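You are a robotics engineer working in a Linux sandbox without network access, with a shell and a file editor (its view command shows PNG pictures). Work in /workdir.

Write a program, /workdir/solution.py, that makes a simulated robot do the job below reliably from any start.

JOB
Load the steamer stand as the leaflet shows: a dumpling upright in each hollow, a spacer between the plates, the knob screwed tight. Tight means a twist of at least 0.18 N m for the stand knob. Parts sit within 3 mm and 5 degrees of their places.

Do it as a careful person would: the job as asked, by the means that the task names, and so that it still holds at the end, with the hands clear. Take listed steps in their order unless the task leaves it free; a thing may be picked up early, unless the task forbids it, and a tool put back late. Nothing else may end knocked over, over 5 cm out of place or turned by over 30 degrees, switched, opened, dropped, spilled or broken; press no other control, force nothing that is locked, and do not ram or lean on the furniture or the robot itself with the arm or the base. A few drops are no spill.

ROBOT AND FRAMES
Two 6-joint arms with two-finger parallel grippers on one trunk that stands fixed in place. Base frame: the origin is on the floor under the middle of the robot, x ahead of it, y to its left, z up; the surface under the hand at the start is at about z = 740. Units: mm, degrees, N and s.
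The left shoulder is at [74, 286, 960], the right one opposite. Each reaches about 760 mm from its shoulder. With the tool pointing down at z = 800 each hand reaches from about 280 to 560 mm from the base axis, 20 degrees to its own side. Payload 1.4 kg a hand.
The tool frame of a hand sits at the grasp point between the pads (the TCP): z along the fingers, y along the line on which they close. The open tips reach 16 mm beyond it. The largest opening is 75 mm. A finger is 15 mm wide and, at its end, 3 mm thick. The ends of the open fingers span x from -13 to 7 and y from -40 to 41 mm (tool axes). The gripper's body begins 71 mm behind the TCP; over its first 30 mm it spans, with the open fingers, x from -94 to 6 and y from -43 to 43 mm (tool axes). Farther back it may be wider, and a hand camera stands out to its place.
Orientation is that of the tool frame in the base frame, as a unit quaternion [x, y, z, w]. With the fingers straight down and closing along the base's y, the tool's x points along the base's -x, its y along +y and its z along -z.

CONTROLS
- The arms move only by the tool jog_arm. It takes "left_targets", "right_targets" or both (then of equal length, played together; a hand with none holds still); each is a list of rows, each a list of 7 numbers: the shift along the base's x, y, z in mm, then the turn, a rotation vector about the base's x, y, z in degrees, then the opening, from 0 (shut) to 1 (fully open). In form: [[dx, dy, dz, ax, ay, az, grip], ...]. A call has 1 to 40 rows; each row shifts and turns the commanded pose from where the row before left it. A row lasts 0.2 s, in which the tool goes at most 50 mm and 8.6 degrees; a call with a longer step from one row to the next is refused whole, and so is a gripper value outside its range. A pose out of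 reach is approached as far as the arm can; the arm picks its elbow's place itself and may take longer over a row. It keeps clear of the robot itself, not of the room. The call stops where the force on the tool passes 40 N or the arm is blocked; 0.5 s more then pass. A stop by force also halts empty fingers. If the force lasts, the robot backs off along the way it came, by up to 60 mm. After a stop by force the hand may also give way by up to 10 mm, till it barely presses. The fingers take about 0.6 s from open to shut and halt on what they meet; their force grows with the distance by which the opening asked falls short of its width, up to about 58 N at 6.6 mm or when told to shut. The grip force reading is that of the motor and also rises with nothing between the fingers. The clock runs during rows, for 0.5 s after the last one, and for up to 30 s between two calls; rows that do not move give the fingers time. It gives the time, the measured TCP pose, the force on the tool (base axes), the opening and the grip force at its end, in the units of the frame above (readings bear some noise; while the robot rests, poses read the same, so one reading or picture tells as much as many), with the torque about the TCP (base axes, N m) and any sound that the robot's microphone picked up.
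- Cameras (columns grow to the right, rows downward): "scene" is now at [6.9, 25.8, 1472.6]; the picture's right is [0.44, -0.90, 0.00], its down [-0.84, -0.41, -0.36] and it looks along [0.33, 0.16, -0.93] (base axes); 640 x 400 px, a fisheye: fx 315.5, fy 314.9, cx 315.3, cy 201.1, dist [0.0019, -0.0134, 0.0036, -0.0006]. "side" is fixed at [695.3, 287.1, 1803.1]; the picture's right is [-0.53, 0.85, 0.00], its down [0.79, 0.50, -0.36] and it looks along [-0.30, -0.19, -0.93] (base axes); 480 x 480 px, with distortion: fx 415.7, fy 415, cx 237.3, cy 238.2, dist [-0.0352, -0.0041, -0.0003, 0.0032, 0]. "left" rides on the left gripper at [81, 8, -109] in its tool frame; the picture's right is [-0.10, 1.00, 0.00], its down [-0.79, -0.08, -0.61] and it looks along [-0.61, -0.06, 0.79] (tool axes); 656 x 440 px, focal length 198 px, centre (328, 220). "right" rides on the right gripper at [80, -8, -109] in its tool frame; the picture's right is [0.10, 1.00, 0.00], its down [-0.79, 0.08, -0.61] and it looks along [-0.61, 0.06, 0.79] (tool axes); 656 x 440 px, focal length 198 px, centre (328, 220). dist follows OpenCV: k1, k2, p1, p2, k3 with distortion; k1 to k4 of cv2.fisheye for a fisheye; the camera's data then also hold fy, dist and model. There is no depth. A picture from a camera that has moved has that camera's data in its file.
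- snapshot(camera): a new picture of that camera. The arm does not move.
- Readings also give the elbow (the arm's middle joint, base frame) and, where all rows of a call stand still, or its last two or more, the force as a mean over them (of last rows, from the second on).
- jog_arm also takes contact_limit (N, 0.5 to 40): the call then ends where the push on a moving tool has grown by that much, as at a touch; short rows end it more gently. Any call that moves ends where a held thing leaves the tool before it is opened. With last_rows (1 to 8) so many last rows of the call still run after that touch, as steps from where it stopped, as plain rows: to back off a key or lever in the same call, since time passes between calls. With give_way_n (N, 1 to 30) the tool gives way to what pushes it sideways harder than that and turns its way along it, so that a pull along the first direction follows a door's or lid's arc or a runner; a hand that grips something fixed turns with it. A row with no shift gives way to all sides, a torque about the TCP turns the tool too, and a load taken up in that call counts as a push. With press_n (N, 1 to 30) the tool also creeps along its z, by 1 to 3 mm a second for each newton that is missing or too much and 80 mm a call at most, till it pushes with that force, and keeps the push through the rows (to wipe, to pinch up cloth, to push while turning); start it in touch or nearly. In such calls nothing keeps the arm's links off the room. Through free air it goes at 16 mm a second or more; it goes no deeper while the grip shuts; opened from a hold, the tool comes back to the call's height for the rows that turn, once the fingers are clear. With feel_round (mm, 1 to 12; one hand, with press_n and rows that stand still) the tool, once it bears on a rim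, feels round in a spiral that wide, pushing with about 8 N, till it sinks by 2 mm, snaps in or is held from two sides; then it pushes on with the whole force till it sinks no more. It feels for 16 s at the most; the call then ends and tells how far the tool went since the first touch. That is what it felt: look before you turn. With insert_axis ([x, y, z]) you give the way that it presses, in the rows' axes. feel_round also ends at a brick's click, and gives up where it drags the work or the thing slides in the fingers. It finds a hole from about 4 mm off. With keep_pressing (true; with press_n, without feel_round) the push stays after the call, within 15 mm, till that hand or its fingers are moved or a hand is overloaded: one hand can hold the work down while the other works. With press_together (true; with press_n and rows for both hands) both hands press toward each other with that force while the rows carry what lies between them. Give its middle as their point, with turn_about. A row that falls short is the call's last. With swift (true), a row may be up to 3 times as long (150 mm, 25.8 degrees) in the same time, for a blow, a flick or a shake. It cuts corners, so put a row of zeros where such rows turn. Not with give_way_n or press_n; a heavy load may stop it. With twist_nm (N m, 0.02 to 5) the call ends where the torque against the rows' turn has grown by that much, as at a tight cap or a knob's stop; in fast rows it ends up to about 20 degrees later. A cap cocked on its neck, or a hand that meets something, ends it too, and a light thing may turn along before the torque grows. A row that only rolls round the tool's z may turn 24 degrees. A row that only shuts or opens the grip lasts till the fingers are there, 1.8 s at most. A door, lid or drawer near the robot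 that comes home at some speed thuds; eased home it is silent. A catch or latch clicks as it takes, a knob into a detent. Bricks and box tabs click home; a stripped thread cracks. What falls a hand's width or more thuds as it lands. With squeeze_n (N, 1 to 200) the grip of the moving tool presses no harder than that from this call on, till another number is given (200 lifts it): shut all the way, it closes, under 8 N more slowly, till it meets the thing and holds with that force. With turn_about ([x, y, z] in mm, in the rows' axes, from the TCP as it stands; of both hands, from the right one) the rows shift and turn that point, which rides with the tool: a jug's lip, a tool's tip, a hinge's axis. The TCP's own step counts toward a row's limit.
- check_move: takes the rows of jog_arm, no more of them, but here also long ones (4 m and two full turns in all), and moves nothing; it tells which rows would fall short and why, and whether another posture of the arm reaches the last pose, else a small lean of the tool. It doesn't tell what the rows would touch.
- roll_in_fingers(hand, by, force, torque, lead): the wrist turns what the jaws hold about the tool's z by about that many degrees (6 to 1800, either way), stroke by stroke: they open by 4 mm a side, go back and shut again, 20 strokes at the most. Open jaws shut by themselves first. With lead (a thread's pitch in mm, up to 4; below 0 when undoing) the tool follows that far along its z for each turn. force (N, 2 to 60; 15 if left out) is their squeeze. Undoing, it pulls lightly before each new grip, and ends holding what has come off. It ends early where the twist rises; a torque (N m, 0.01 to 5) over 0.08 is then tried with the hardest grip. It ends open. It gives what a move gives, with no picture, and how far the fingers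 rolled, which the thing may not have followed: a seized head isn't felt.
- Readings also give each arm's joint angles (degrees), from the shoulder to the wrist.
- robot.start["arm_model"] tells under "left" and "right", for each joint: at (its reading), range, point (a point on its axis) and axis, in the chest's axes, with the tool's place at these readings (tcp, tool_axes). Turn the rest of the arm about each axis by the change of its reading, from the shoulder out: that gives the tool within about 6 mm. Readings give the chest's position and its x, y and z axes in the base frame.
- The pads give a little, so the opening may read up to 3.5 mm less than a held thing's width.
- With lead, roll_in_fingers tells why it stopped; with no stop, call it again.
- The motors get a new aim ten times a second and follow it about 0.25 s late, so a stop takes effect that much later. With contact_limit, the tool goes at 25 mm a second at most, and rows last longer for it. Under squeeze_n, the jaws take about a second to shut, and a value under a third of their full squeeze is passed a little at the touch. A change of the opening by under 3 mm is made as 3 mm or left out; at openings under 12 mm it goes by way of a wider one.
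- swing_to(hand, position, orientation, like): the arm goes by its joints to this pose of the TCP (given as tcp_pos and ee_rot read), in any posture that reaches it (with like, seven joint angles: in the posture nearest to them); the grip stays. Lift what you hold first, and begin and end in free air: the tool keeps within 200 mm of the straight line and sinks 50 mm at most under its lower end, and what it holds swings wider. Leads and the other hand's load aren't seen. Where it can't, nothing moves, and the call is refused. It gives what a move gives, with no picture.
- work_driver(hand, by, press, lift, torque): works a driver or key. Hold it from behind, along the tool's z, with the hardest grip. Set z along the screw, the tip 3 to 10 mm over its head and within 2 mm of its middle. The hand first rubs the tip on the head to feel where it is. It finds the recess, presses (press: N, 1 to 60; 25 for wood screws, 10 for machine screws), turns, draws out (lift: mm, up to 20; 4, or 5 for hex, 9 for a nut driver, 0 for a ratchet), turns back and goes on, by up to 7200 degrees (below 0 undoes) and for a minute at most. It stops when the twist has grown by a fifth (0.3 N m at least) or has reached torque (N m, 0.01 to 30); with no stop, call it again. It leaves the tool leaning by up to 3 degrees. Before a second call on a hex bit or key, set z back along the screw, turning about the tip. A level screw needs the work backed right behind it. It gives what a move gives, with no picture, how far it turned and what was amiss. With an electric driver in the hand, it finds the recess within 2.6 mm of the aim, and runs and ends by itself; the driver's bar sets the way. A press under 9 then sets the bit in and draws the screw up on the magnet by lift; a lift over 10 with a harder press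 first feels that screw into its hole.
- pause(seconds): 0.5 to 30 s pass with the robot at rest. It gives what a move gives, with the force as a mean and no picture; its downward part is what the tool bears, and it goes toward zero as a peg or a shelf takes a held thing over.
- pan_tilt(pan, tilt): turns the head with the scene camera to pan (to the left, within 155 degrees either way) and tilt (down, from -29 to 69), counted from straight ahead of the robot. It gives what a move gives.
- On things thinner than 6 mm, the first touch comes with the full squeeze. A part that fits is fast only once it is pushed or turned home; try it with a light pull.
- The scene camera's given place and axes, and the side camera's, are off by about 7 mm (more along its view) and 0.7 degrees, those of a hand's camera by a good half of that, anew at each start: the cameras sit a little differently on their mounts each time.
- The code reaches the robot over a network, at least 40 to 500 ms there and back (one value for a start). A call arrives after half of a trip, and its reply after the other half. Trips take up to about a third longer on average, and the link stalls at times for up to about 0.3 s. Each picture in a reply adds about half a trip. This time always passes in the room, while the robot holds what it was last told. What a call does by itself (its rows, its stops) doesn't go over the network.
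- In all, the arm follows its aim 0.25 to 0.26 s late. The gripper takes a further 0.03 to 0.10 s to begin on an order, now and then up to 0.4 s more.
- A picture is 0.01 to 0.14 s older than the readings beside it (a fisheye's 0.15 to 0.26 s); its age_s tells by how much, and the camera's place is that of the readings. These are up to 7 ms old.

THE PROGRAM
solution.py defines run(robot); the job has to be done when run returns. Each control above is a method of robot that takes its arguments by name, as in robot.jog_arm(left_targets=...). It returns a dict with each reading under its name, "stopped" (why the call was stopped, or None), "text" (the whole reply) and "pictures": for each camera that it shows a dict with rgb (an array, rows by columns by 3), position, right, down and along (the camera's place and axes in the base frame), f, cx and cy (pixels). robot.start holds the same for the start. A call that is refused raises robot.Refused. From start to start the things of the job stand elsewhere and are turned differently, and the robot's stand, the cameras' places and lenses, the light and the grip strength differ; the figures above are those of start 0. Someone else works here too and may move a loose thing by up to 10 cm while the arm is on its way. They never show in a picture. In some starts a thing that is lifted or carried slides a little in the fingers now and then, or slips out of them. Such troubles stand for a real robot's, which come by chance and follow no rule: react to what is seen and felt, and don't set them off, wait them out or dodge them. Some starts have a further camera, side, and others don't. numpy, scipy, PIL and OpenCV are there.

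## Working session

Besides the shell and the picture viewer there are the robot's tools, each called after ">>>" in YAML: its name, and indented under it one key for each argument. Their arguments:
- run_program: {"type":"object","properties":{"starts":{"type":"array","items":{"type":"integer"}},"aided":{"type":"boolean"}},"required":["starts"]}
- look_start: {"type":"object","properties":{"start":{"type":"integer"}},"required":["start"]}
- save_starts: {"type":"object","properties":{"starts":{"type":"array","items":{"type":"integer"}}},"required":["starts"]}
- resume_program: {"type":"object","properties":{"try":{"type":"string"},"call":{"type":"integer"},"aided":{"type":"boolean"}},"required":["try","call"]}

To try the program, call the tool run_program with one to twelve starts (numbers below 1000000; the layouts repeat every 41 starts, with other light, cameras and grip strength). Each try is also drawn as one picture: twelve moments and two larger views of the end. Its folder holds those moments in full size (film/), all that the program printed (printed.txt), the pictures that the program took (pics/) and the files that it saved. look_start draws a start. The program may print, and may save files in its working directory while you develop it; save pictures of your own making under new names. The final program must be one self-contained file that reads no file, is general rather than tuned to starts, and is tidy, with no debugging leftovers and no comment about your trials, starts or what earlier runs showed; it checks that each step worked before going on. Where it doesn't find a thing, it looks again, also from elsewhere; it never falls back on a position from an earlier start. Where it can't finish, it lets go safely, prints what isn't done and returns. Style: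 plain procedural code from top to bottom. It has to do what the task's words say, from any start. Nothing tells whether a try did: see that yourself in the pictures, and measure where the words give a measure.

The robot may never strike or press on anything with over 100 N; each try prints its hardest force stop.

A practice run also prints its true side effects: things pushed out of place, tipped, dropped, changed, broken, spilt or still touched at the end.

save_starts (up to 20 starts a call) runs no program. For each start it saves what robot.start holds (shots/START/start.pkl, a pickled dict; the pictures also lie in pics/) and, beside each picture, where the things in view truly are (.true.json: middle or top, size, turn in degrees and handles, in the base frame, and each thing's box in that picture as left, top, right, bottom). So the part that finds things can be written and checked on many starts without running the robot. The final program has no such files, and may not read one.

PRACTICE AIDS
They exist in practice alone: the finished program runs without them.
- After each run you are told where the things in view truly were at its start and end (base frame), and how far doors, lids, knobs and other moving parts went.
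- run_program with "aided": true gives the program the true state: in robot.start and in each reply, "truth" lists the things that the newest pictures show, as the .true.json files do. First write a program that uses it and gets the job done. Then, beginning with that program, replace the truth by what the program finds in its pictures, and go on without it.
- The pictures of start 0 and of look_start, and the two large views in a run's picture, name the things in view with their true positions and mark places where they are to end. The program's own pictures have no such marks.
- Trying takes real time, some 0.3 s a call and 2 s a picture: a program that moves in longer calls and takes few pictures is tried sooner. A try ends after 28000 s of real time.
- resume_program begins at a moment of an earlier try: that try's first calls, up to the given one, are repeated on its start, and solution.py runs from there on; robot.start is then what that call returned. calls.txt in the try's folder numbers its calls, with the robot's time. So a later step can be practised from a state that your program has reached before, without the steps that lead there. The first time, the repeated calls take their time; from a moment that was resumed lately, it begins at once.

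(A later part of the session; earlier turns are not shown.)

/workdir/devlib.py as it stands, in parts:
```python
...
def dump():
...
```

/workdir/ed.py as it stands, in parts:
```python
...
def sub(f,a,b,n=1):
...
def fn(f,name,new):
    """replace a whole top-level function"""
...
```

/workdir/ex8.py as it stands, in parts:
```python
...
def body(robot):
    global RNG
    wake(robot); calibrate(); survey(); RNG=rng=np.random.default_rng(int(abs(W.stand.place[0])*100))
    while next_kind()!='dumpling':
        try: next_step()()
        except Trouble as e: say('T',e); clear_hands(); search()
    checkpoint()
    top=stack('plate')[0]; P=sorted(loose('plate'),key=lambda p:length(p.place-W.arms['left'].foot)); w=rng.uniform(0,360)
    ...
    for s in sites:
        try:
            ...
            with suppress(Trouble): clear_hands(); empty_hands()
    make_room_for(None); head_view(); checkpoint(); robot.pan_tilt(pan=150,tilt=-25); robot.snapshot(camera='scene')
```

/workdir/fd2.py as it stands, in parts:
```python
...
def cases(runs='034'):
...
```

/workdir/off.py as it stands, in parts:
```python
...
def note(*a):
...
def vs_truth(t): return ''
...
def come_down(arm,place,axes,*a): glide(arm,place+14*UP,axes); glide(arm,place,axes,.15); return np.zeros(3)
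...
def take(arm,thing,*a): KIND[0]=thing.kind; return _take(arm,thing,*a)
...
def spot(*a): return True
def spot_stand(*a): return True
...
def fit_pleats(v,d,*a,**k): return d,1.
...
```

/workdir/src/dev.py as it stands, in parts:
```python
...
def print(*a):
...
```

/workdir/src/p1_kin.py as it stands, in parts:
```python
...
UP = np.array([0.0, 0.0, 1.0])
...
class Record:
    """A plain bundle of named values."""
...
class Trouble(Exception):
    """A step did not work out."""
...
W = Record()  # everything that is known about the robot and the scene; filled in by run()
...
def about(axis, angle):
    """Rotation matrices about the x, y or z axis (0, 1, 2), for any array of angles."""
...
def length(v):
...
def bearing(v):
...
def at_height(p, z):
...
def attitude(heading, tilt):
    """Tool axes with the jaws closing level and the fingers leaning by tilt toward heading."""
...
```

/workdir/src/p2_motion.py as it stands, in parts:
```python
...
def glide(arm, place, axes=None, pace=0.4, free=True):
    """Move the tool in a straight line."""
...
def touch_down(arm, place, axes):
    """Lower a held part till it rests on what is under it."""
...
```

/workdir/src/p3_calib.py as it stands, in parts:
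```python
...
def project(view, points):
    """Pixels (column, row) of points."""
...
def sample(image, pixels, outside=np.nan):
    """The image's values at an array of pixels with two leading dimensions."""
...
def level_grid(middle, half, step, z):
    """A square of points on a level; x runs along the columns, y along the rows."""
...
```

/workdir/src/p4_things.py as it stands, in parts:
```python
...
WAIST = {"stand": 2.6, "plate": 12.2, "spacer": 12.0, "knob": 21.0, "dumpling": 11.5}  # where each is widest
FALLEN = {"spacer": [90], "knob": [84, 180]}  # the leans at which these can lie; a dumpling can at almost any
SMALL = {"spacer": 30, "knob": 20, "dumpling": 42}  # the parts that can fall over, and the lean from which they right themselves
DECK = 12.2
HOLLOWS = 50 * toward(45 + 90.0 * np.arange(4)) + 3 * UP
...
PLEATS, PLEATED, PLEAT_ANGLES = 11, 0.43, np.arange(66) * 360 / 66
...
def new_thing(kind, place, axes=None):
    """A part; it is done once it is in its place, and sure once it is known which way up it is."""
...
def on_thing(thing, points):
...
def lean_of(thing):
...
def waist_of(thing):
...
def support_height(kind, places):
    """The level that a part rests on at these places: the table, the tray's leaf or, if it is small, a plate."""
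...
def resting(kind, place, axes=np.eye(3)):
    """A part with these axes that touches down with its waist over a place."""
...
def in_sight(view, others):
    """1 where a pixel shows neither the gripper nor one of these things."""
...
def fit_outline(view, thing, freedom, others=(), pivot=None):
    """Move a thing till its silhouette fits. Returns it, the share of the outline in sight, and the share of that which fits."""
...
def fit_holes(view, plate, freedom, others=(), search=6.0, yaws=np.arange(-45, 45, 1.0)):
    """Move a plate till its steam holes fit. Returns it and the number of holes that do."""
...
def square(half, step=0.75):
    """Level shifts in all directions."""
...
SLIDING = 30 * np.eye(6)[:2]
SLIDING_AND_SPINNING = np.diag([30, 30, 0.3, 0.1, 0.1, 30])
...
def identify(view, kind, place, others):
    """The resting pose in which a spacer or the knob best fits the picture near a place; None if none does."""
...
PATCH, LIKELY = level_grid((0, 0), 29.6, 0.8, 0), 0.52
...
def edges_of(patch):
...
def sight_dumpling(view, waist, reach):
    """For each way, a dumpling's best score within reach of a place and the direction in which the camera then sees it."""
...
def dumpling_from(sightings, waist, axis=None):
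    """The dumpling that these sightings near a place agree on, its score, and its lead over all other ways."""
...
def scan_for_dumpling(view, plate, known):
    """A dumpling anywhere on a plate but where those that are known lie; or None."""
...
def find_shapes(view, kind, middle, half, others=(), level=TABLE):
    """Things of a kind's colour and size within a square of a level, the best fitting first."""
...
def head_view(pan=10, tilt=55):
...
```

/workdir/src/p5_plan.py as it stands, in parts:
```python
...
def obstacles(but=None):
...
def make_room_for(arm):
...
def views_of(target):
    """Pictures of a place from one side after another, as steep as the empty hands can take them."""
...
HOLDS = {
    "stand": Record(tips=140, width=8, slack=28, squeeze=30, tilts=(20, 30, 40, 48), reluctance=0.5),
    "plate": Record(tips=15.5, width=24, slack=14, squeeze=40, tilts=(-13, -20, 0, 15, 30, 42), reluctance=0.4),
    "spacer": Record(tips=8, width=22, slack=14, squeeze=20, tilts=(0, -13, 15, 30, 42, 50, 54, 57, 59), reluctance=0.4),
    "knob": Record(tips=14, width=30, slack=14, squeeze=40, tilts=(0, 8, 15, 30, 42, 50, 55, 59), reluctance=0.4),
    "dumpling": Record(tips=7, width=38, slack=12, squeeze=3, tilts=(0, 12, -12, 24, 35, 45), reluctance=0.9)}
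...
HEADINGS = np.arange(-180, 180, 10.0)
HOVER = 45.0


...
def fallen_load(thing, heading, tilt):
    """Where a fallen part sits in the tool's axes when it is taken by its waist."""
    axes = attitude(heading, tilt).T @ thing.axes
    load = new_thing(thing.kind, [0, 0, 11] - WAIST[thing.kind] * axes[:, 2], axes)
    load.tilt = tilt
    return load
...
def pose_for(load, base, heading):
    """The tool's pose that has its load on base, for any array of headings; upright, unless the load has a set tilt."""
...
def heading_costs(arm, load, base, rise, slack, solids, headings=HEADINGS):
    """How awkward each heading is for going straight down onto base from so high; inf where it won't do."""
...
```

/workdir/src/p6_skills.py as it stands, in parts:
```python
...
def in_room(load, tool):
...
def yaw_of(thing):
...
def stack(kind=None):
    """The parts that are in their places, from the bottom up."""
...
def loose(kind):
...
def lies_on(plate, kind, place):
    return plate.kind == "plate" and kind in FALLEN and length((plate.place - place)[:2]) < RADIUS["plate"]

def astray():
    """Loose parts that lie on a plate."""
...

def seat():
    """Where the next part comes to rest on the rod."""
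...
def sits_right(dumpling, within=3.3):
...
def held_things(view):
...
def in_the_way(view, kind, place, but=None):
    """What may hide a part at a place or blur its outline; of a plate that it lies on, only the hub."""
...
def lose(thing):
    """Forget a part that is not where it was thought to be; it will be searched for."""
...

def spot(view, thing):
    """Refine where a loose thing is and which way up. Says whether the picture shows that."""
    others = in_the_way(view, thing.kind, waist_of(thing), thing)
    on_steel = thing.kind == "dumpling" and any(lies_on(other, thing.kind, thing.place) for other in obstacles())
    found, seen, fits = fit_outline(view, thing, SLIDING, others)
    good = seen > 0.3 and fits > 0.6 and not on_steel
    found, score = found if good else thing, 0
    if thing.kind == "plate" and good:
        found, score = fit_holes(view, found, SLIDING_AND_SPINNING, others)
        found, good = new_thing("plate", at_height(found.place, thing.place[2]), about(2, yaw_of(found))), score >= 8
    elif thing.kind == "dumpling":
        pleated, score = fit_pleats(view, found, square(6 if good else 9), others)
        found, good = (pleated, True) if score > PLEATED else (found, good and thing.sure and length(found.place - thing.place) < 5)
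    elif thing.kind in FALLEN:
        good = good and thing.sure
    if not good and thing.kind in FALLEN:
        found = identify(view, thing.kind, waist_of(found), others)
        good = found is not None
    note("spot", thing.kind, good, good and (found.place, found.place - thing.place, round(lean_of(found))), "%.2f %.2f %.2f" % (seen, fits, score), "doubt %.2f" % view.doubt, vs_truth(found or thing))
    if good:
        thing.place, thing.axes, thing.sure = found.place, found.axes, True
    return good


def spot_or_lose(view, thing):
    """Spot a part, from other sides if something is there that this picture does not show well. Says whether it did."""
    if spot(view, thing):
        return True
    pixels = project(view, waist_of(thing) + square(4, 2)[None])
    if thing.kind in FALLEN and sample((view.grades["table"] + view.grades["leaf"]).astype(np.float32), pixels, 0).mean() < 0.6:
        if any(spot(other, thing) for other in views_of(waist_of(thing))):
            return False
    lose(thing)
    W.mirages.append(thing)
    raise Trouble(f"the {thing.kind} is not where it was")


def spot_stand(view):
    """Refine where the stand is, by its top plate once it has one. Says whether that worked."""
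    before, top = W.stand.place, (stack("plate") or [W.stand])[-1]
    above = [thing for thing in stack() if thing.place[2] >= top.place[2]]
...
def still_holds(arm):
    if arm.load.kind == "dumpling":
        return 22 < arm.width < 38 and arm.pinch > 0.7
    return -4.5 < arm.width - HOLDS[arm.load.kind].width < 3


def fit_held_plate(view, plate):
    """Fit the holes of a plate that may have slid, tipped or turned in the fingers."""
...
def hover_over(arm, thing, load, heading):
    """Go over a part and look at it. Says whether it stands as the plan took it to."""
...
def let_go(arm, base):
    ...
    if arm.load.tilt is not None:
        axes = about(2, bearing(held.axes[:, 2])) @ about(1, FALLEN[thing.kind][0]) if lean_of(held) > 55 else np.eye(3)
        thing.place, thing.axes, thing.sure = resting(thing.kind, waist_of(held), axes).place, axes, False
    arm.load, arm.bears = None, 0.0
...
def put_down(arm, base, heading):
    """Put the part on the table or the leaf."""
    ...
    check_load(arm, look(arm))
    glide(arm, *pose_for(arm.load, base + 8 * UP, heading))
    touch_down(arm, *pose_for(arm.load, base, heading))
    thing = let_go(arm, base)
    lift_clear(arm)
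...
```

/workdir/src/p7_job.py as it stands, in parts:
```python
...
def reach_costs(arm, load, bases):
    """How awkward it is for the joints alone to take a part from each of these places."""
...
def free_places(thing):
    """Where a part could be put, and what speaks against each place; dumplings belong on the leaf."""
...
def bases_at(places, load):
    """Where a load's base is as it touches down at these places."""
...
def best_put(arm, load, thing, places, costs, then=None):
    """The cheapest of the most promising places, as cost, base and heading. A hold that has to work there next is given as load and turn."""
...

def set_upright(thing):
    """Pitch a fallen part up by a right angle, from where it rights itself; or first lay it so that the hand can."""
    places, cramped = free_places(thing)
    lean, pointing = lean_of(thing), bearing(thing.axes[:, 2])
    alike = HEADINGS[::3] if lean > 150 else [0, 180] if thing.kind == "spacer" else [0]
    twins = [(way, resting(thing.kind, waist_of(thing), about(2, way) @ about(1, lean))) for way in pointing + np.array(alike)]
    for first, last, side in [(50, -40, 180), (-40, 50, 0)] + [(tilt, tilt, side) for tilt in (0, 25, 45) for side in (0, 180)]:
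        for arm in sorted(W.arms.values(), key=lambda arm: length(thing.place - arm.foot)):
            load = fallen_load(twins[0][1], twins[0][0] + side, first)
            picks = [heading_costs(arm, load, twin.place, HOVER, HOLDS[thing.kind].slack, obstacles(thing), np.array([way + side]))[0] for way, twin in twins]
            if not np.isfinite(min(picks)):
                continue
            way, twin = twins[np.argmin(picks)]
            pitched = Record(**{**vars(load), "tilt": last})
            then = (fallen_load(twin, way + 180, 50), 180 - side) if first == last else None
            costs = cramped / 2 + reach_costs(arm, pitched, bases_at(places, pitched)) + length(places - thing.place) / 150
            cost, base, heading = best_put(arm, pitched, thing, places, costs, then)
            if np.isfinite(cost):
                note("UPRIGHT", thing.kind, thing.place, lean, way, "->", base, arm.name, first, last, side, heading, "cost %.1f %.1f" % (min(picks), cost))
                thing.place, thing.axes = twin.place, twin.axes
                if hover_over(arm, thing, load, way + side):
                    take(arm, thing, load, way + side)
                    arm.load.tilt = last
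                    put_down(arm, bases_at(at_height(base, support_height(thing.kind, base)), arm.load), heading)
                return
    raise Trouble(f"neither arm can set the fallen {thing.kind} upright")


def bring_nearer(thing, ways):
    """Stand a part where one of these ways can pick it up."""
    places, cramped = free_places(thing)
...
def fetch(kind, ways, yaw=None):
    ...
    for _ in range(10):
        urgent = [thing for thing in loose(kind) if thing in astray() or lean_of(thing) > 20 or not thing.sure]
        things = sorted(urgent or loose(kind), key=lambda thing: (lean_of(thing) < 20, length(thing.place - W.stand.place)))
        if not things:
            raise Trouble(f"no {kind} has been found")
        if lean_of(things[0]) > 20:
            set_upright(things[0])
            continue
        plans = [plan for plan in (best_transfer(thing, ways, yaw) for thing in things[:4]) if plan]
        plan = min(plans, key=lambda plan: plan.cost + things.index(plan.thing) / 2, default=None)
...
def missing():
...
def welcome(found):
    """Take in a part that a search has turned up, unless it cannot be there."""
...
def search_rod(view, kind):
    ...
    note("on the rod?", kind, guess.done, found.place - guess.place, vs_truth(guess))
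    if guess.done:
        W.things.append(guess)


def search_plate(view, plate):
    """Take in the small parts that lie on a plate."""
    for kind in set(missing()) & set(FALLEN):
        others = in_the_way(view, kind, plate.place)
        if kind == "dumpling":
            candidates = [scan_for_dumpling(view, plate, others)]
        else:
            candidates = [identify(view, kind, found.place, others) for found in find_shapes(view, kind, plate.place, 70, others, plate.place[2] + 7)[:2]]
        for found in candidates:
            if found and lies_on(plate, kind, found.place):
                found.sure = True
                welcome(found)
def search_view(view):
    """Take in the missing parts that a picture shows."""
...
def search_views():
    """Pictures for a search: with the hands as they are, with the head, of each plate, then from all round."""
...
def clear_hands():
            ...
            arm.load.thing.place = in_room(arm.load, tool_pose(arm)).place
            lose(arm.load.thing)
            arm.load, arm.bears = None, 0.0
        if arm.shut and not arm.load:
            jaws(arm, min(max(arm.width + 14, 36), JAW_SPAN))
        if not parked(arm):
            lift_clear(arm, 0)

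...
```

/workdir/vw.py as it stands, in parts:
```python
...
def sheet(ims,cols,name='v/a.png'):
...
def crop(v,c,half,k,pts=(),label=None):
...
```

```bash
cd /workdir && cat ed.py && cat > e1.py <<'EOF'
from ed import *
sub(p6,'''return plate.kind == "plate" and kind in FALLEN and length''','''return plate.kind == "plate" and kind in SMALL and length''')
fn(p6,'spot','''def spot(view, thing):
    """Refine where a loose thing is and which way up. Says whether the picture shows that."""
    others = in_the_way(view, thing.kind, waist_of(thing), thing)
    on_steel = thing.kind == "dumpling" and any(lies_on(other, thing.kind, thing.place) for other in obstacles())
    found, seen, fits = fit_outline(view, thing, SLIDING, others)
    good = seen > 0.3 and fits > 0.6 and not on_steel
    found, score = found if good else thing, 0
    if thing.kind == "plate" and good:
        found, score = fit_holes(view, found, SLIDING_AND_SPINNING, others)
        found, good = new_thing("plate", at_height(found.place, thing.place[2]), about(2, yaw_of(found))), score >= 8
    elif thing.kind == "dumpling" and thing.sure and lean_of(thing) > 20:
        found, score, _ = dumpling_from([sight_dumpling(view, waist_of(thing), 10)], waist_of(thing), thing.axes[:, 2])
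        good = score > LIKELY - 0.07
    elif thing.kind == "dumpling":
        standing = found if lean_of(found) < 20 else resting("dumpling", waist_of(found))
        pleated, score = fit_pleats(view, standing, square(6 if good else 9), others)
        found, good = (pleated, True) if score > PLEATED else (found, good and thing.sure and length(found.place - thing.place) < 5)
    elif thing.kind in FALLEN and not (good and thing.sure):
        found = identify(view, thing.kind, waist_of(found), others)
        good = found is not None
    note("spot", thing.kind, good, good and (found.place, found.place - thing.place, round(lean_of(found))), "%.2f %.2f %.2f" % (seen, fits, score), "doubt %.2f" % view.doubt, vs_truth(found or thing))
    if good:
        thing.place, thing.axes, thing.sure = found.place, found.axes, True
    return good


def study_dumpling(view, dumpling):
    """Find out from several sides how a dumpling lies. Says whether it is there."""
    waist, sightings, dumpling.sure = waist_of(resting("dumpling", waist_of(dumpling))) + 4 * UP, [], False
    for view in chain([view], islice(views_of(waist), 3)):
        if sightings and spot(view, dumpling):
            return True
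        sightings.append(sight_dumpling(view, waist, 15))
        found, score, lead = dumpling_from(sightings, waist)
        note("study", found.place, "%d %d %.2f %.2f" % (lean_of(found), bearing(found.axes[:, 2]), score, lead), vs_truth(found))
        if len(sightings) > 1 and (lead > 0.12 or score < LIKELY - 0.1):
            break
    if score > LIKELY:
        found = found if lean_of(found) > 35 else resting("dumpling", waist_of(found))
        dumpling.place, dumpling.axes, dumpling.sure = found.place, found.axes, True
    return dumpling.sure''')
sub(p6,'''    if thing.kind in FALLEN and sample((view.grades["table"] + view.grades["leaf"]).astype(np.float32), pixels, 0).mean() < 0.6:
        if any(spot(other, thing) for other in views_of(waist_of(thing))):
            return False''','''    if thing.kind in SMALL and sample((view.grades["table"] + view.grades["leaf"]).astype(np.float32), pixels, 0).mean() < 0.6:
        if study_dumpling(view, thing) if thing.kind == "dumpling" else any(spot(other, thing) for other in views_of(waist_of(thing))):
            return False''')
sub(p6,'''        axes = about(2, bearing(held.axes[:, 2])) @ about(1, FALLEN[thing.kind][0]) if lean_of(held) > 55 else np.eye(3)
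''','''        lean = FALLEN.get(thing.kind, [lean_of(held)])[0]
        axes = about(2, bearing(held.axes[:, 2])) @ about(1, lean) if lean_of(held) > 55 else np.eye(3)
''')
sub(p6,'''    touch_down(arm, *pose_for(arm.load, base, heading))
    thing = let_go(arm, base)''','''    if arm.load.kind == "dumpling":
        come_down(arm, *pose_for(arm.load, base + 2 * UP, heading), (4, 1.8), arm.load.place)
    else:
        glide(arm, *pose_for(arm.load, base + 8 * UP, heading))
        touch_down(arm, *pose_for(arm.load, base, heading))
    thing = let_go(arm, base)''')
sub(p6,'''    glide(arm, *pose_for(arm.load, base + 8 * UP, heading))
    if arm.load.kind == "dumpling":''','''    if arm.load.kind == "dumpling":''')
fn(p7,'set_upright','''def set_upright(thing):
    """Pitch a fallen part up till it can right itself; or as far as the hand can, to where it can go on from."""
    places, cramped = free_places(thing)
    lean, options = lean_of(thing), []
    alike = range(0, 360, 30) if not 20 < lean < 160 else [0, 180] if thing.kind == "spacer" else [0]
    askew = [0, 15, -15, 30, -30] if thing.kind == "dumpling" and len(alike) == 1 else [0]
    for way in bearing(thing.axes[:, 2]) + np.array(alike):
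        twin = resting(thing.kind, waist_of(thing), about(2, way) @ about(1, lean))
        for arm, side, aside, first in product(W.arms.values(), [0, 180][:1 + (len(alike) < 3)], askew, PITCHES):
            load, pick = fallen_load(twin, way + side + aside, first), way + side + aside
            cost = heading_costs(arm, load, twin.place, HOVER, HOLDS[thing.kind].slack, obstacles(thing), np.array([pick]))[0]
            for last in PITCHES if np.isfinite(cost) else ():
                left = lean_of(in_room(load, (0, attitude(0, last))))
                options.append((cost + max(left, 10) / 6 + 8 * (left > SMALL[thing.kind]) + abs(aside) / 15, arm, twin, load, pick, last, left))
    for _, arm, twin, load, pick, last, left in sorted(options, key=lambda option: option[0])[:40]:
        pitched = Record(**{**vars(load), "tilt": last})
        laid = in_room(load, (0, attitude(0, last)))
        further = bearing(laid.axes[:, 2]) + 180
        then = (fallen_load(laid, further, max(PITCHES)), further) if left > SMALL[thing.kind] else None
        costs = cramped / 2 + reach_costs(arm, pitched, bases_at(places, pitched)) + length(places - thing.place) / 150
        cost, base, heading = best_put(arm, pitched, thing, places, costs, then)
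        if np.isfinite(cost):
            note("UPRIGHT", thing.kind, thing.place, "%d %d" % (lean, bearing(thing.axes[:, 2])), "->", base, arm.name, "pick %d" % pick, load.tilt, last, "left %d" % left, heading, "cost %.1f %.1f" % (_, cost))
            thing.place, thing.axes = twin.place, twin.axes
            if hover_over(arm, thing, load, pick):
                take(arm, thing, load, pick)
                arm.load.tilt = last
                put_down(arm, bases_at(at_height(base, support_height(thing.kind, base)), arm.load), heading)
            return
    raise Trouble(f"neither arm can set the fallen {thing.kind} upright")''')
sub(p5,'''HOVER = 45.0
''','''PITCHES = (50, 35, 20, 0, -20, -40)  # the tilts at which a fallen part may be taken and put down
HOVER = 45.0
''')
sub(p5,'''[0, 0, 11] - WAIST''','''[0, 0, 8 if thing.kind == "dumpling" else 11] - WAIST''')
sub(p7,'''        urgent = [thing for thing in loose(kind) if thing in astray() or lean_of(thing) > 20 or not thing.sure]
        things = sorted(urgent or loose(kind), key=lambda thing: (lean_of(thing) < 20, length(thing.place - W.stand.place)))
        if not things:
            raise Trouble(f"no {kind} has been found")
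        if lean_of(things[0]) > 20:
            set_upright(things[0])
            continue
''','''        things = sorted(loose(kind), key=lambda thing: (not fallen(thing), length(thing.place - W.stand.place)))
        if not things:
            raise Trouble(f"no {kind} has been found")
        if fallen(things[0]):
            set_upright(things[0])
            continue
''')
sub(p6,'''def seat():''','''def fallen(thing):
    """Whether a loose part has to be stood up first; on a plate, it may lean more than can be seen."""
    return lean_of(thing) > 20 or thing in astray()


def seat():''')
fn(p7,'search_plate','''def search_plate(view, plate):
    """Take in the small parts that lie on a plate."""
    for kind in set(missing()) & set(SMALL):
        others = in_the_way(view, kind, plate.place)
        if kind == "dumpling":
            candidates = [scan_for_dumpling(view, plate, [other for other in others if other.kind == kind])]
        else:
            candidates = [identify(view, kind, found.place, others) for found in find_shapes(view, kind, plate.place, 70, others, plate.place[2] + 7)[:2]]
        for found in candidates:
            if found and lies_on(plate, kind, found.place):
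                welcome(found)''')
sub(p7,'''            search_plate(view, plate)
            if plate.done and not W.stand_lost:
                for dumpling in [thing for thing in obstacles() if thing.kind == "dumpling" and thing.place[2] > plate.place[2] and lies_on(plate, "dumpling", thing.place)]:
                    if spot(view, dumpling):
                        dumpling.done = sits_right(dumpling, 4.5 if dumpling.done else 3.3)
''','''            search_plate(view, plate)
''')
sub(p7,'''    if guess.done:
        W.things.append(guess)''','''    if guess.done:
        guess.sure = True
        W.things.append(guess)''')
sub(p7,'''    make_room_for(None)
    yield head_view(10, 55)
    for plate in plates if set(missing()) & set(FALLEN) else ():
        yield from islice(views_of(plate.place + DECK * UP), 3)
    make_room_for(None)
    yield head_view(-15, 62)
    yield head_view(35, 62)
''','''    make_room_for(None)
    yield head_view(10, 55)
    for plate in plates if set(missing()) & set(SMALL) else ():
        yield from islice(views_of(plate.place + DECK * UP), 3)
    for pan in (-15, 35):
        make_room_for(None)
        yield head_view(pan, 62)
''')
fn(p7,'search','''def review():
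    """Look closely at each small part that has been dropped, moved or perhaps hit."""
    for thing in obstacles():
        if thing.kind in SMALL and not thing.sure:
            for view in islice(views_of(waist_of(thing)), 1):
                if thing.done:
                    spot_stand(view)
                with suppress(Trouble):
                    spot_or_lose(view, thing)
                thing.done = thing.done and sits_right(thing, 4.5)


def search():
    views = search_views()
    while (missing() or W.stand_lost) and (view := next(views, None)):
        search_view(view)
        review()
    if W.stand_lost:
        raise Trouble("the search has not found the stand")''')
sub(p7,'''            lose(arm.load.thing)
            arm.load, arm.bears = None, 0.0
''','''            lose(arm.load.thing)
            arm.load, arm.bears = None, 0.0
            for thing in obstacles():
                exposed = not thing.done or (thing.kind == "dumpling" and thing.place[2] > stack("plate")[-1].place[2])
                thing.sure = thing.sure and not (exposed and length((thing.place - W.lost_at)[:2]) < 50)
''')
EOF
python3 e1.py && grep -n "FALLEN" src/*.py && cat g5.py off.py | head -70 && python3 m3.py 2>&1 | tail -40
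```

```text
p1,p2,p3,p4,p5,p6,p7=['/workdir/src/'+x for x in 'p1_kin.py p2_motion.py p3_calib.py p4_things.py p5_plan.py p6_skills.py p7_job.py'.split()]
def sub(f,a,b,n=1):
    s=open(f).read(); assert s.count(a)>=1,(f,a); assert n==0 or s.count(a)==n,(f,a,s.count(a)); open(f,'w').write(s.replace(a,b))
def fn(f,name,new):
    """replace a whole top-level function"""
    import re
    s=open(f).read(); m=re.search(r'^def %s\(.*?(?=\n\n\n|\Z)'%name,s,re.S|re.M); assert m,name
    open(f,'w').write(s[:m.start()]+new.strip('\n')+('\n' if m.end()==len(s) else '')+s[m.end():])
src/p4_things.py:16:FALLEN = {"spacer": [90], "knob": [84, 180]}  # the leans at which these can lie; a dumpling can at almost any
src/p4_things.py:260:    return [np.eye(3)] + [about(2, way) @ about(1, lean) for lean in FALLEN[kind]
src/p6_skills.py:96:    elif thing.kind in FALLEN and not (good and thing.sure):
src/p6_skills.py:242:        lean = FALLEN.get(thing.kind, [lean_of(held)])[0]
import off, vw, time, glob
from off import *
def note(*a): print('     ',*[str(x).replace('np.float64','') for x in a])
off.note=note
for k in ("fit_pleats","spot","spot_stand","check_load"): setattr(off,k,off.REAL[k]); globals()[k]=off.REAL[k]
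def state_before(run,call):
    F=sorted(glob.glob(vw.rundir(run)+'/state_*'),key=lambda f:int(f.split('_')[-1][:-4]))
    load_state(Fake(None),[f for f in F if int(f.split('_')[-1][:-4])<call][-1])
def V(run,want): 
    for v in vw.views(run,want):
        if v.call>45: state_before(run,v.call); classify(v); yield v
if __name__=='__main__':
  for run,cs in (('023_start4',(91,130,135)),('023_start1',None),('023_start24',(127,145,163,172))):
    seen={}
    for v in V(run,lambda t:t=='hover_over'):
        if cs and v.call not in cs: continue
        t=min(obstacles(),key=lambda t:length((t.place-v.tool[0])[:2]))
        if t.kind not in FALLEN or length((t.place-v.tool[0])[:2])>25: continue
        seen[t.kind]=seen.get(t.kind,0)+1
        if seen[t.kind]>4: continue
        t0=time.time(); f=identify(v,t.kind,waist_of(t),in_the_way(v,t.kind,t.place,t))
        print(run,v.call,t.kind,f and (waist_of(f)-waist_of(t),lean_of(f).round()),'%.1fs'%(time.time()-t0))
"""offline planner test: python3 off.py STATE.pkl ... | layout numbers (perfect motion, no vision)"""
import sys,glob,time,traceback,json,pickle
src=''.join(open(f).read() for f in sorted(glob.glob('/workdir/src/p*.py')))+open('/workdir/src/dev.py').read()
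exec(compile(src,'solution.py','exec'))
REAL=dict(globals())
QUIET='-q' in sys.argv
print=_print
def note(*a):
    if a[0] in ('SHIFT','UPRIGHT') or (a[0] in ('FETCH','KNOB') and not QUIET): print('  ',len(stack()),*a)
def checkpoint(): pass
def vs_truth(t): return ''
ROWS=[0]
def send(arm,aims,**o):
    ROWS[0]+=len(aims)+2.5
    arm.aim=np.array(aims[-1]); arm.q=arm.aim.copy(); arm.force=np.zeros(3); arm.torque=np.array([0,0,max(.05,(W.turned-2000)*.014)])
def trailing(arm,q,way): return 1e-6*np.asarray(way,float)+0*q
def learn_trailing(*a): pass
def come_down(arm,place,axes,*a): glide(arm,place+14*UP,axes); glide(arm,place,axes,.15); return np.zeros(3)
def jaws(arm,opening,squeeze=None):
    arm.opening=opening; arm.width=opening or HOLDS[KIND[0]].width; arm.pinch=4; ROWS[0]+=7; return arm.width
KIND=[None]
_take=take
def take(arm,thing,*a): KIND[0]=thing.kind; return _take(arm,thing,*a)
def look(arm):
    v=Record(camera=arm.name,rgb=np.zeros((440,656,3),'f4'),lens={},focal=np.array([198.,198]),centre=np.array([327.5,219.5]),tool=tool_pose(arm),width=arm.width,doubt=0)
    v.place,v.axes=lens_pose(arm,arm.errors,*v.tool); arm.view=v; return v
def spot(*a): return True
def spot_stand(*a): return True
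def check_load(*a,**k): pass
def fit_pleats(v,d,*a,**k): return d,1.
def fit_outline_(v,d,*a,**k): return d,1,1
class Fake:
    n=base=time=0; truth=[]
    def __init__(s,start): s.start=start
def layout(n):
    """things and fixtures from a saved start; parts hidden by the arms come from start 0, shifted"""
    def load(n):
        st=pickle.load(open(f'/workdir/shots/{n}/start.pkl','rb'))
        T={}
        for f in glob.glob(f'/workdir/shots/{n}/pics/*.true.json'):
            j=json.load(open(f))
            for t in (j if isinstance(j,list) else j['things']): T[t['name'],tuple(t['centre'])]=t
        return st,list(T.values())
    st,T=load(n); fake=Fake(st); fake.snapshot=lambda camera:st; wake(fake)
    view=new_view('scene'); classify(view); map_fixtures(view)
    K={v:k for k,v in NAMES.items()}
    for t in sorted(T,key=lambda t:'stand' not in t['name']):
        k=K[t['name']]; W.things.append(new_thing(k,at_height(t['centre'],TABLE+4*(k=='dumpling')),about(2,t['yaw']) if k=='plate' else None))
patterns 0.7s
0 128 131  -32 0.62 0.07 | 123  -38 0.58 0.09 | 124  -37 0.57 0.10 [-2.  2.  1.] 0.66(114) n0.66 0.72(99) n0.72 0.75(102) n0.75
0 69  76  -83 0.90 0.20 |  78  -85 0.90 0.18 |  71  -84 0.90 0.20 [-2.  2.  1.] 0.90(11) n0.61 0.91(15) n0.64 0.91(8) n0.46
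0 128 124  107 0.68 0.12 [-2.  3.  1.] 0.64(6) n0.62
0 71  72  101 0.90 0.24 |  70  102 0.87 0.24 |  76  102 0.88 0.25 |  77  100 0.87 0.25 [-1.  5. -1.] 
13 104 102   10 0.65 0.07 | 104    4 0.64 0.07 | 102    5 0.62 0.12 | 101    4 0.65 0.11 [3. 1. 1.] 0.67(107) n0.67 0.69(5) n0.64 0.61(11) n0.53 0.72(5) n0.68
13 71  72   95 0.79 0.19 |  68   94 0.78 0.23 |  73   95 0.80 0.25 [1. 1. 0.] 0.79(8) n0.54 0.76(6) n0.58 0.86(8) n0.56
13 97 100  117 0.83 0.05 |  89  118 0.74 0.18 |  92  116 0.77 0.21 [1. 1. 2.] 0.81(8) n0.60 0.70(60) n0.69 0.85(3) n0.59
13 129 123 -111 0.57 0.05 | 120 -112 0.60 0.12 | 124 -113 0.60 0.17 [ 1. -0.  2.] 0.55(8) n0.40 0.63(4) n0.49 0.59(17) n0.55
18 152 158   22 0.63 0.06 | 148   51 0.60 0.10 | 148   46 0.52 0.05 | 144   50 0.56 0.09 [-6.  4.  3.] 0.65(80) n0.65 0.70(98) n0.70 0.51 n0.51 0.72(12) n0.57
18 112 109 -165 0.85 0.23 | 113 -165 0.82 0.27 | 110 -165 0.81 0.28 | 110 -165 0.81 0.28 [-5.  3.  0.] 0.86(5) n0.59 0.79(5) n0.62 0.77(5) n0.61 0.84(5) n0.58
18 71  80  137 0.73 0.15 |  70  142 0.66 0.15 |  72  142 0.73 0.21 [-4.  1.  0.] 0.72(4) n0.62 0.73(91) n0.73 0.86(4) n0.63
18 125 115  102 0.62 0.08 | 115   99 0.61 0.08 | 116  101 0.66 0.10 | 119  102 0.63 0.07 [-4.  2.  2.] 
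18 57  65  119 0.84 0.08 |  64  121 0.82 0.20 |  63  122 0.83 0.21 |  63  122 0.82 0.21 [-5.  5. -0.] 
18 125 115 -114 0.68 0.08 | 122 -113 0.76 0.17 [-7.  3.  1.] 
3 22  34  -89 0.68 0.09 |  27 -113 0.59 0.07 |  46  -82 0.63 0.11 |  23  -94 0.59 0.09 [-1. -1.  2.] 0.67(5) n0.36 0.64(74) n0.64 0.76(17) n0.36 0.60(88) n0.60
3 121  57  -19 0.49 0.04 | 120 -161 0.59 0.08 | 119 -162 0.58 0.12 | 119 -161 0.62 0.15 [-0. -1.  1.] 0.60(64) n0.61 0.78(10) n0.58 0.57(50) n0.57 0.74(8) n0.58
3 71  76  -54 0.85 0.16 |  80  -55 0.86 0.14 |  74  -55 0.84 0.21 [ 3. -2.  2.] 0.86(4) n0.59 0.86(3) n0.61 0.81(7) n0.36
3 92  86  -42 0.74 0.15 |  87  -40 0.72 0.16 |  85  -39 0.72 0.19 [ 3. -3.  0.] 0.70(10) n0.52 0.71(8) n0.50 0.64(12) n0.43
3 92  80  105 0.71 0.21 |  85   96 0.66 0.19 |  85   95 0.71 0.22 [ 1. -1. -0.] 0.70(9) n0.45 0.57(9) n0.56 0.84(15) n0.55
6 94  85   73 0.73 0.17 |  86   71 0.74 0.18 |  88   68 0.72 0.18 |  88   67 0.72 0.20 [-3. -3.  0.] 0.73(12) n0.55 0.75(12) n0.49 0.70(14) n0.69 0.71(14) n0.45
6 115 104   85 0.75 0.13 | 111   83 0.72 0.15 | 108   82 0.71 0.16 | 108   80 0.71 0.18 [-3. -2. -2.] 0.75(12) n0.60 0.68(12) n0.63 0.71(6) n0.61 0.70(12) n0.56
6 71  85  122 0.85 0.14 |  73  119 0.74 0.21 |  77  122 0.78 0.23 [-7. -6. -0.] 0.85(14) n0.59 0.65(11) n0.63 0.89(17) n0.57
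6 44  59  174 0.71 0.12 |  57  164 0.71 0.12 |  54  173 0.71 0.15 [-10.  -5.   4.] 0.69(6) n0.62 0.76(10) n0.75 0.75(6) n0.63
6 12  23   46 0.78 0.11 |  21   55 0.80 0.12 |  13   46 0.74 0.15 [-6. -4.  4.] 0.77(11) n0.56 0.79(10) n0.47 0.65(73) n0.65
9 89  83  105 0.85 0.17 |  83  107 0.80 0.22 |  88  104 0.81 0.23 |  89  105 0.73 0.18 [3. 4. 0.] 0.86(8) n0.60 0.77(8) n0.61 0.85(10) n0.34 0.55(4) n0.48
9 125 123 -158 0.67 0.16 | 122 -156 0.63 0.17 | 122 -156 0.62 0.18 | 122 -154 0.61 0.18 [3. 4. 0.] 0.66(13) n0.57 0.66(11) n0.29 0.60(91) n0.60 0.65(11) n0.38
9 152 144   97 0.58 0.08 [2. 2. 4.] 0.57(94) n0.57
9 71  74  156 0.75 0.05 |  75  159 0.69 0.17 |  78  159 0.72 0.22 [3. 2. 0.] 0.74(15) n0.42 0.61(50) n0.61 0.79(12) n0.58
1 45 bad 2 median abs [5.73 2.65 1.89 1.8 ] mean [ 0.38 -2.61  0.49  2.95] score [0.49 0.62 0.78] lead [0.03 0.05 0.15]
2 43 bad 0 median abs [4.19 2.19 2.53 0.95] mean [ 0.52 -1.18  0.45  0.93] score [0.58 0.61 0.76] lead [0.07 0.09 0.18]
3 41 bad 1 median abs [3.72 2.49 2.81 0.66] mean [ 0.25 -0.97  0.58  0.33] score [0.52 0.62 0.77] lead [0.05 0.12 0.21]
4 28 bad 0 median abs [2.82 2.11 2.98 0.47] mean [-0.43 -0.89  1.19  0.18] score [0.56 0.62 0.78] lead [0.07 0.11 0.21]
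197s
```

```bash
cd /workdir && sed -n 1,200p vw.py | grep -n "^def" ; cat > m4.py <<'EOF'
from fd2 import *
ims=[]
for run,V,t in cases():
    c=np.array(t['centre']); pl=[p for p in W.things if lies_on(p,'dumpling',c)]
    if not pl or run[4:] not in ('0','13','18','9'): continue
    for v in V[:2]:
        f=scan_for_dumpling(v,pl[0],[o for o in W.things if o.kind=='dumpling'])
        im=v.rgb.copy()
        if f: cv2.circle(v.rgb,tuple(np.int32(project(v,waist_of(f)+5*UP))),3,(255,0,0),-1)
        ims.append(vw.crop(v,project(v,pl[0].place+15*UP),125,1.2,label='%s t%d'%(run[4:],t['tilt'])))
vw.sheet(ims[:24],6)
EOF
python3 m4.py 2>&1 | tail
```

```text
5:def rundir(run): return sorted(glob.glob(f'/workdir/runs/{run}*'))[0]
6:def shots(run):
10:def calls(run): return pickle.load(open(rundir(run)+'/calls.pkl','rb'))
11:def views(run,want=None):
18:def bgr(a,gamma=.8): return np.ascontiguousarray((255*(np.clip(np.nan_to_num(a),0,255)/255)**gamma).astype(np.uint8)[...,::-1])
19:def sheet(ims,cols,name='v/a.png'):
23:def crop(v,c,half,k,pts=(),label=None):
33:def side(v,c,half,z0,z1,k,label=None,ticks=10):
45:def top(v,c,half,k,label=None,pts=()):
53:def tri(obs):
58:def plot(pts,title='',w=260,h=300):
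72:def show(v,things,half=60,k=3,label=None):
```

View /workdir/v/a.png

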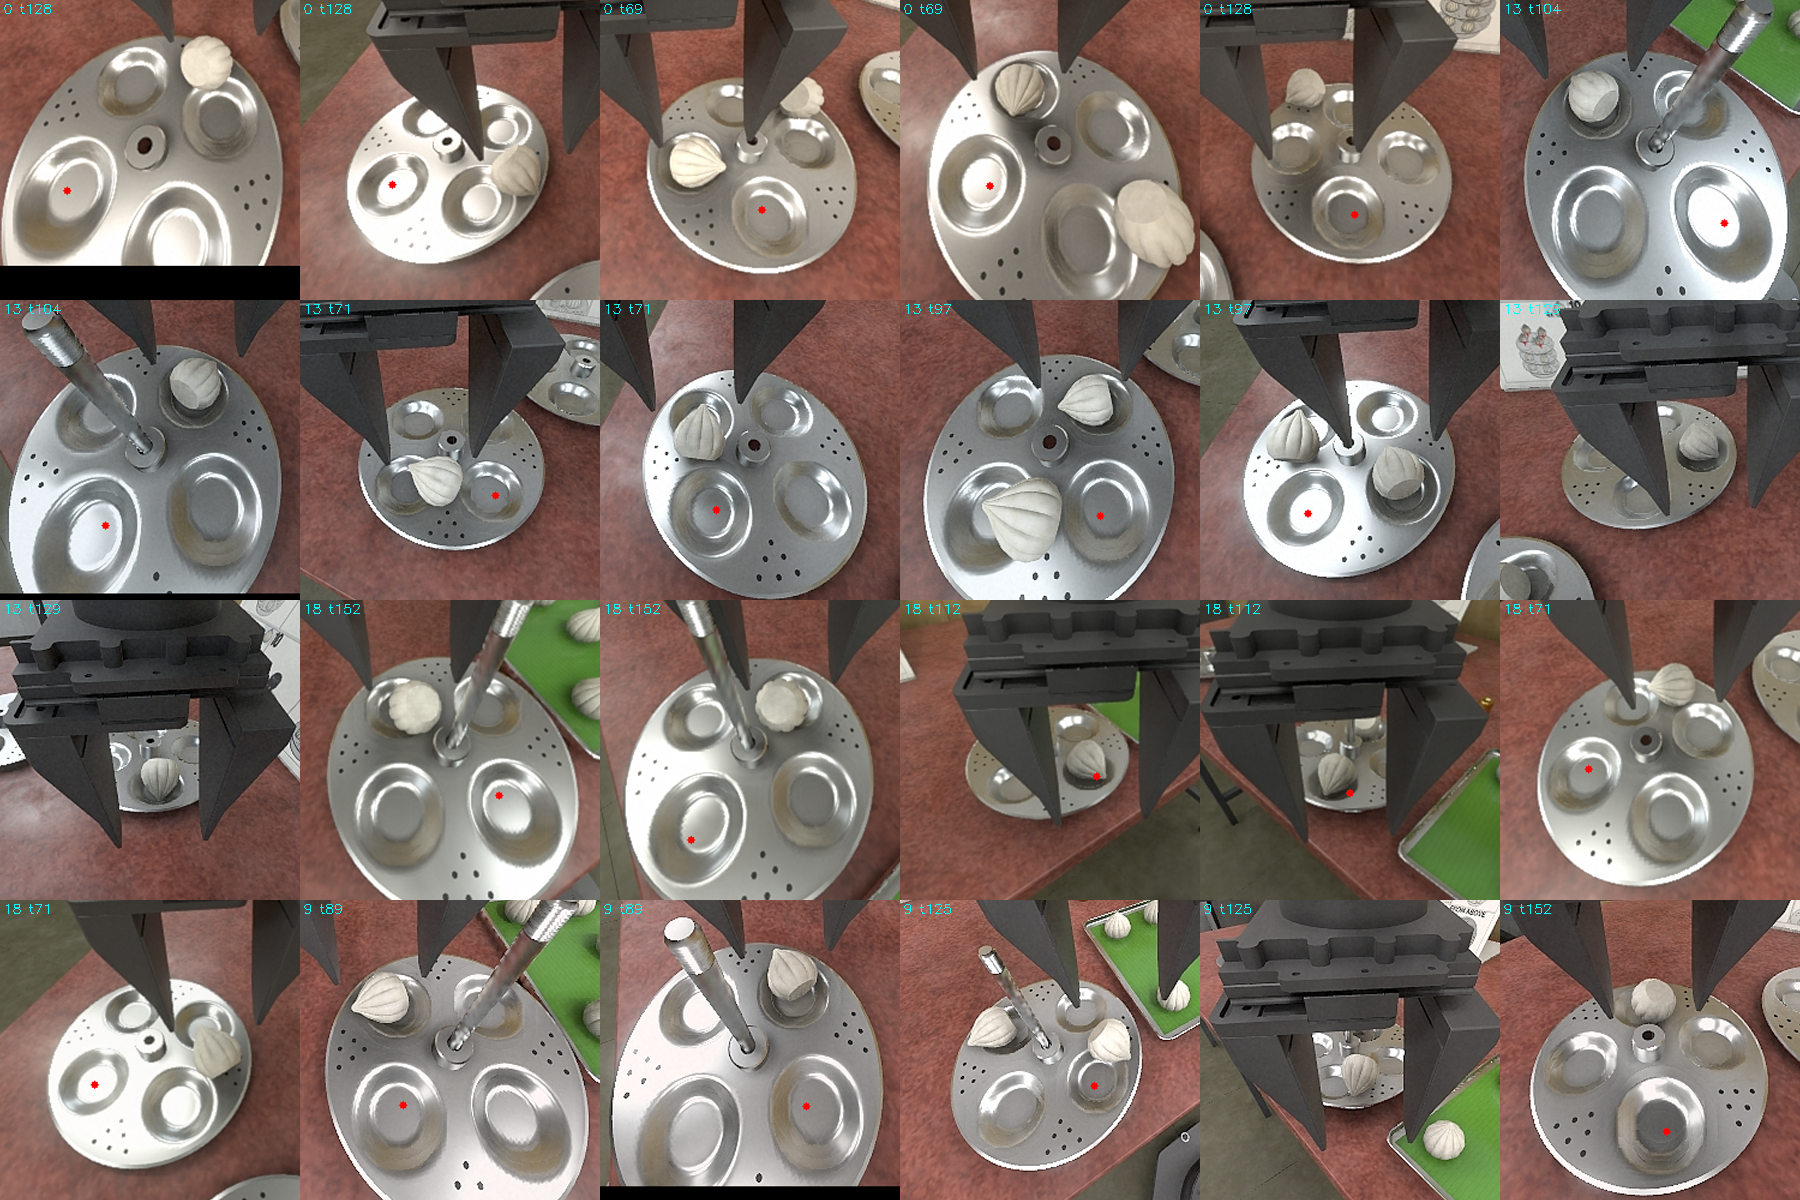

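```bash
cd /workdir && cat > m5.py <<'EOF'
from fd2 import *
def edge_field(view, points):
    pixels = project(view, points)
    edges = edges_of(sample(np.log(view.rgb.mean(2) + 8), pixels, 0))
    real, imaginary, energy = cv2.split(cv2.GaussianBlur(np.dstack([edges.real, edges.imag, abs(edges)]), (0, 0), 0.9))
    return (real + 1j * imaginary) / (energy + 1.5e-4), sample(in_sight(view, held_things(view)), pixels, 0) > 0.9
D=[]; ims=[]
for run,V,t in cases():
    c=np.array(t['centre']); pl=[p for p in W.things if lies_on(p,'dumpling',c)]
    if not pl: continue
    for v in V:
        p,h=fit_holes(v,pl[0],SLIDING_AND_SPINNING)
        for base,b0 in zip(on_thing(p,HOLLOWS),on_thing(pl[0],HOLLOWS)):
            e,clear=edge_field(v,b0+PATCH); near=min(length((o.place-b0)[:2]) for o in W.things if o.kind=='dumpling')
            D.append((e,clear,near,h,base-b0,run[4:],v.call,sample(v.rgb,project(v,b0+PATCH),0)))
pickle.dump(D,open('hol.pkl','wb'))
EOF
python3 m5.py 2>&1 | tail; cat > m6.py <<'EOF'
from fd2 import *
D=pickle.load(open('hol.pkl','rb')); P=PATCH[...,0]+1j*PATCH[...,1]
prof=[]
for e,clear,near,h,sh,*_ in D:
    if near>45 and h>=9 and clear.mean()>.95:
        Q=P-sh[0]-1j*sh[1]; t=(e*np.conj(Q/abs(Q))**2).real
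        prof.append([t[abs(abs(Q)-r)<.5].mean() for r in range(8,28)])
print(len(prof),np.c_[range(8,28),np.mean(prof,0),np.percentile(prof,5,axis=0)].T)
def score(e,clear,r0,r1):
    K=level_grid((0,0),22.4,.8,0); K=K[...,0]+1j*K[...,1]; ring=(abs(K)>r0)&(abs(K)<r1); T=(K/(abs(K)+1e-9))**2*ring
    m=lambda a,b:cv2.matchTemplate(np.float32(a),np.float32(b),cv2.TM_CCORR)
    s=(m(e.real*clear,T.real)+m(e.imag*clear,T.imag))/(m(clear,ring)+.1*ring.sum())
    return s[3:-3,3:-3].max()
for r0,r1 in ((13,17),(14,17),(14,19),(12,15),(15,20)):
    S=np.array([(score(e,c,r0,r1),near,c.mean()) for e,c,near,*_ in D])
    for nm,m in (('empty',S[:,1]>40),('partly',(S[:,1]<40)&(S[:,1]>24)),('full',S[:,1]<24)):
        m=m&(S[:,2]>.5); print(r0,r1,nm,m.sum(),np.percentile(S[m,0],[0,2,5,10,25,50,75,90,95,98,100]))
S=np.array([score(e,c,14,19) for e,c,*_ in D])
lo=sorted([n for n in range(len(D)) if D[n][2]>40 and D[n][1].mean()>.5],key=lambda n:S[n])[:16]; hi=sorted([n for n in range(len(D)) if D[n][2]<24],key=lambda n:-S[n])[:16]
for n in lo+hi:
    im=cv2.resize(vw.bgr(D[n][-1]),None,fx=2,fy=2); cv2.putText(im,'%.2f %d'%(S[n],D[n][2]),(2,12),0,.45,(0,0,255)); ims=globals().setdefault('ims',[]); ims.append(im)
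vw.sheet(ims,8)
EOF
python3 m6.py 2>&1 | tail -30
```

```text
84 [[ 8.    9.   10.   11.   12.   13.   14.   15.   16.   17.   18.   19.   20.   21.   22.   23.   24.   25.   26.   27.  ]
 [ 0.06  0.09  0.14  0.3   0.51  0.66  0.72  0.72  0.67  0.6   0.47  0.33  0.23  0.19  0.2   0.26  0.36  0.45  0.49  0.5 ]
 [-0.08 -0.05 -0.02  0.09  0.2   0.33  0.34  0.38  0.32  0.33  0.14  0.04  0.01 -0.05 -0.07 -0.07 -0.06  0.04  0.05  0.05]]
13 17 empty 150 [-0.03  0.01  0.06  0.1   0.22  0.52  0.7   0.77  0.8   0.82  0.83]
13 17 partly 58 [-0.06 -0.02 -0.01  0.02  0.12  0.23  0.58  0.68  0.72  0.73  0.81]
13 17 full 54 [0.08 0.11 0.13 0.17 0.24 0.29 0.38 0.43 0.46 0.48 0.5 ]
14 17 empty 150 [-0.03  0.03  0.06  0.11  0.24  0.53  0.71  0.78  0.79  0.82  0.83]
14 17 partly 58 [-0.06 -0.02 -0.02  0.01  0.13  0.26  0.58  0.69  0.72  0.73  0.8 ]
14 17 full 54 [0.11 0.12 0.13 0.19 0.24 0.31 0.4  0.46 0.47 0.5  0.5 ]
14 19 empty 150 [-0.03  0.02  0.04  0.07  0.22  0.47  0.62  0.68  0.69  0.72  0.75]
14 19 partly 58 [-0.05 -0.04 -0.02  0.    0.12  0.24  0.49  0.6   0.63  0.64  0.67]
14 19 full 54 [0.1  0.12 0.14 0.16 0.24 0.31 0.4  0.45 0.48 0.49 0.49]
12 15 empty 150 [-0.    0.04  0.08  0.1   0.2   0.55  0.71  0.78  0.8   0.82  0.83]
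12 15 partly 58 [-0.01  0.01  0.03  0.06  0.14  0.21  0.56  0.68  0.72  0.76  0.81]
12 15 full 54 [0.07 0.1  0.12 0.14 0.22 0.29 0.35 0.41 0.43 0.46 0.53]
15 20 empty 150 [-0.05  0.01  0.04  0.07  0.2   0.45  0.56  0.61  0.64  0.66  0.71]
15 20 partly 58 [-0.05 -0.03 -0.02  0.    0.11  0.27  0.46  0.55  0.57  0.6   0.6 ]
15 20 full 54 [0.09 0.1  0.12 0.17 0.27 0.33 0.41 0.48 0.52 0.53 0.55]
```

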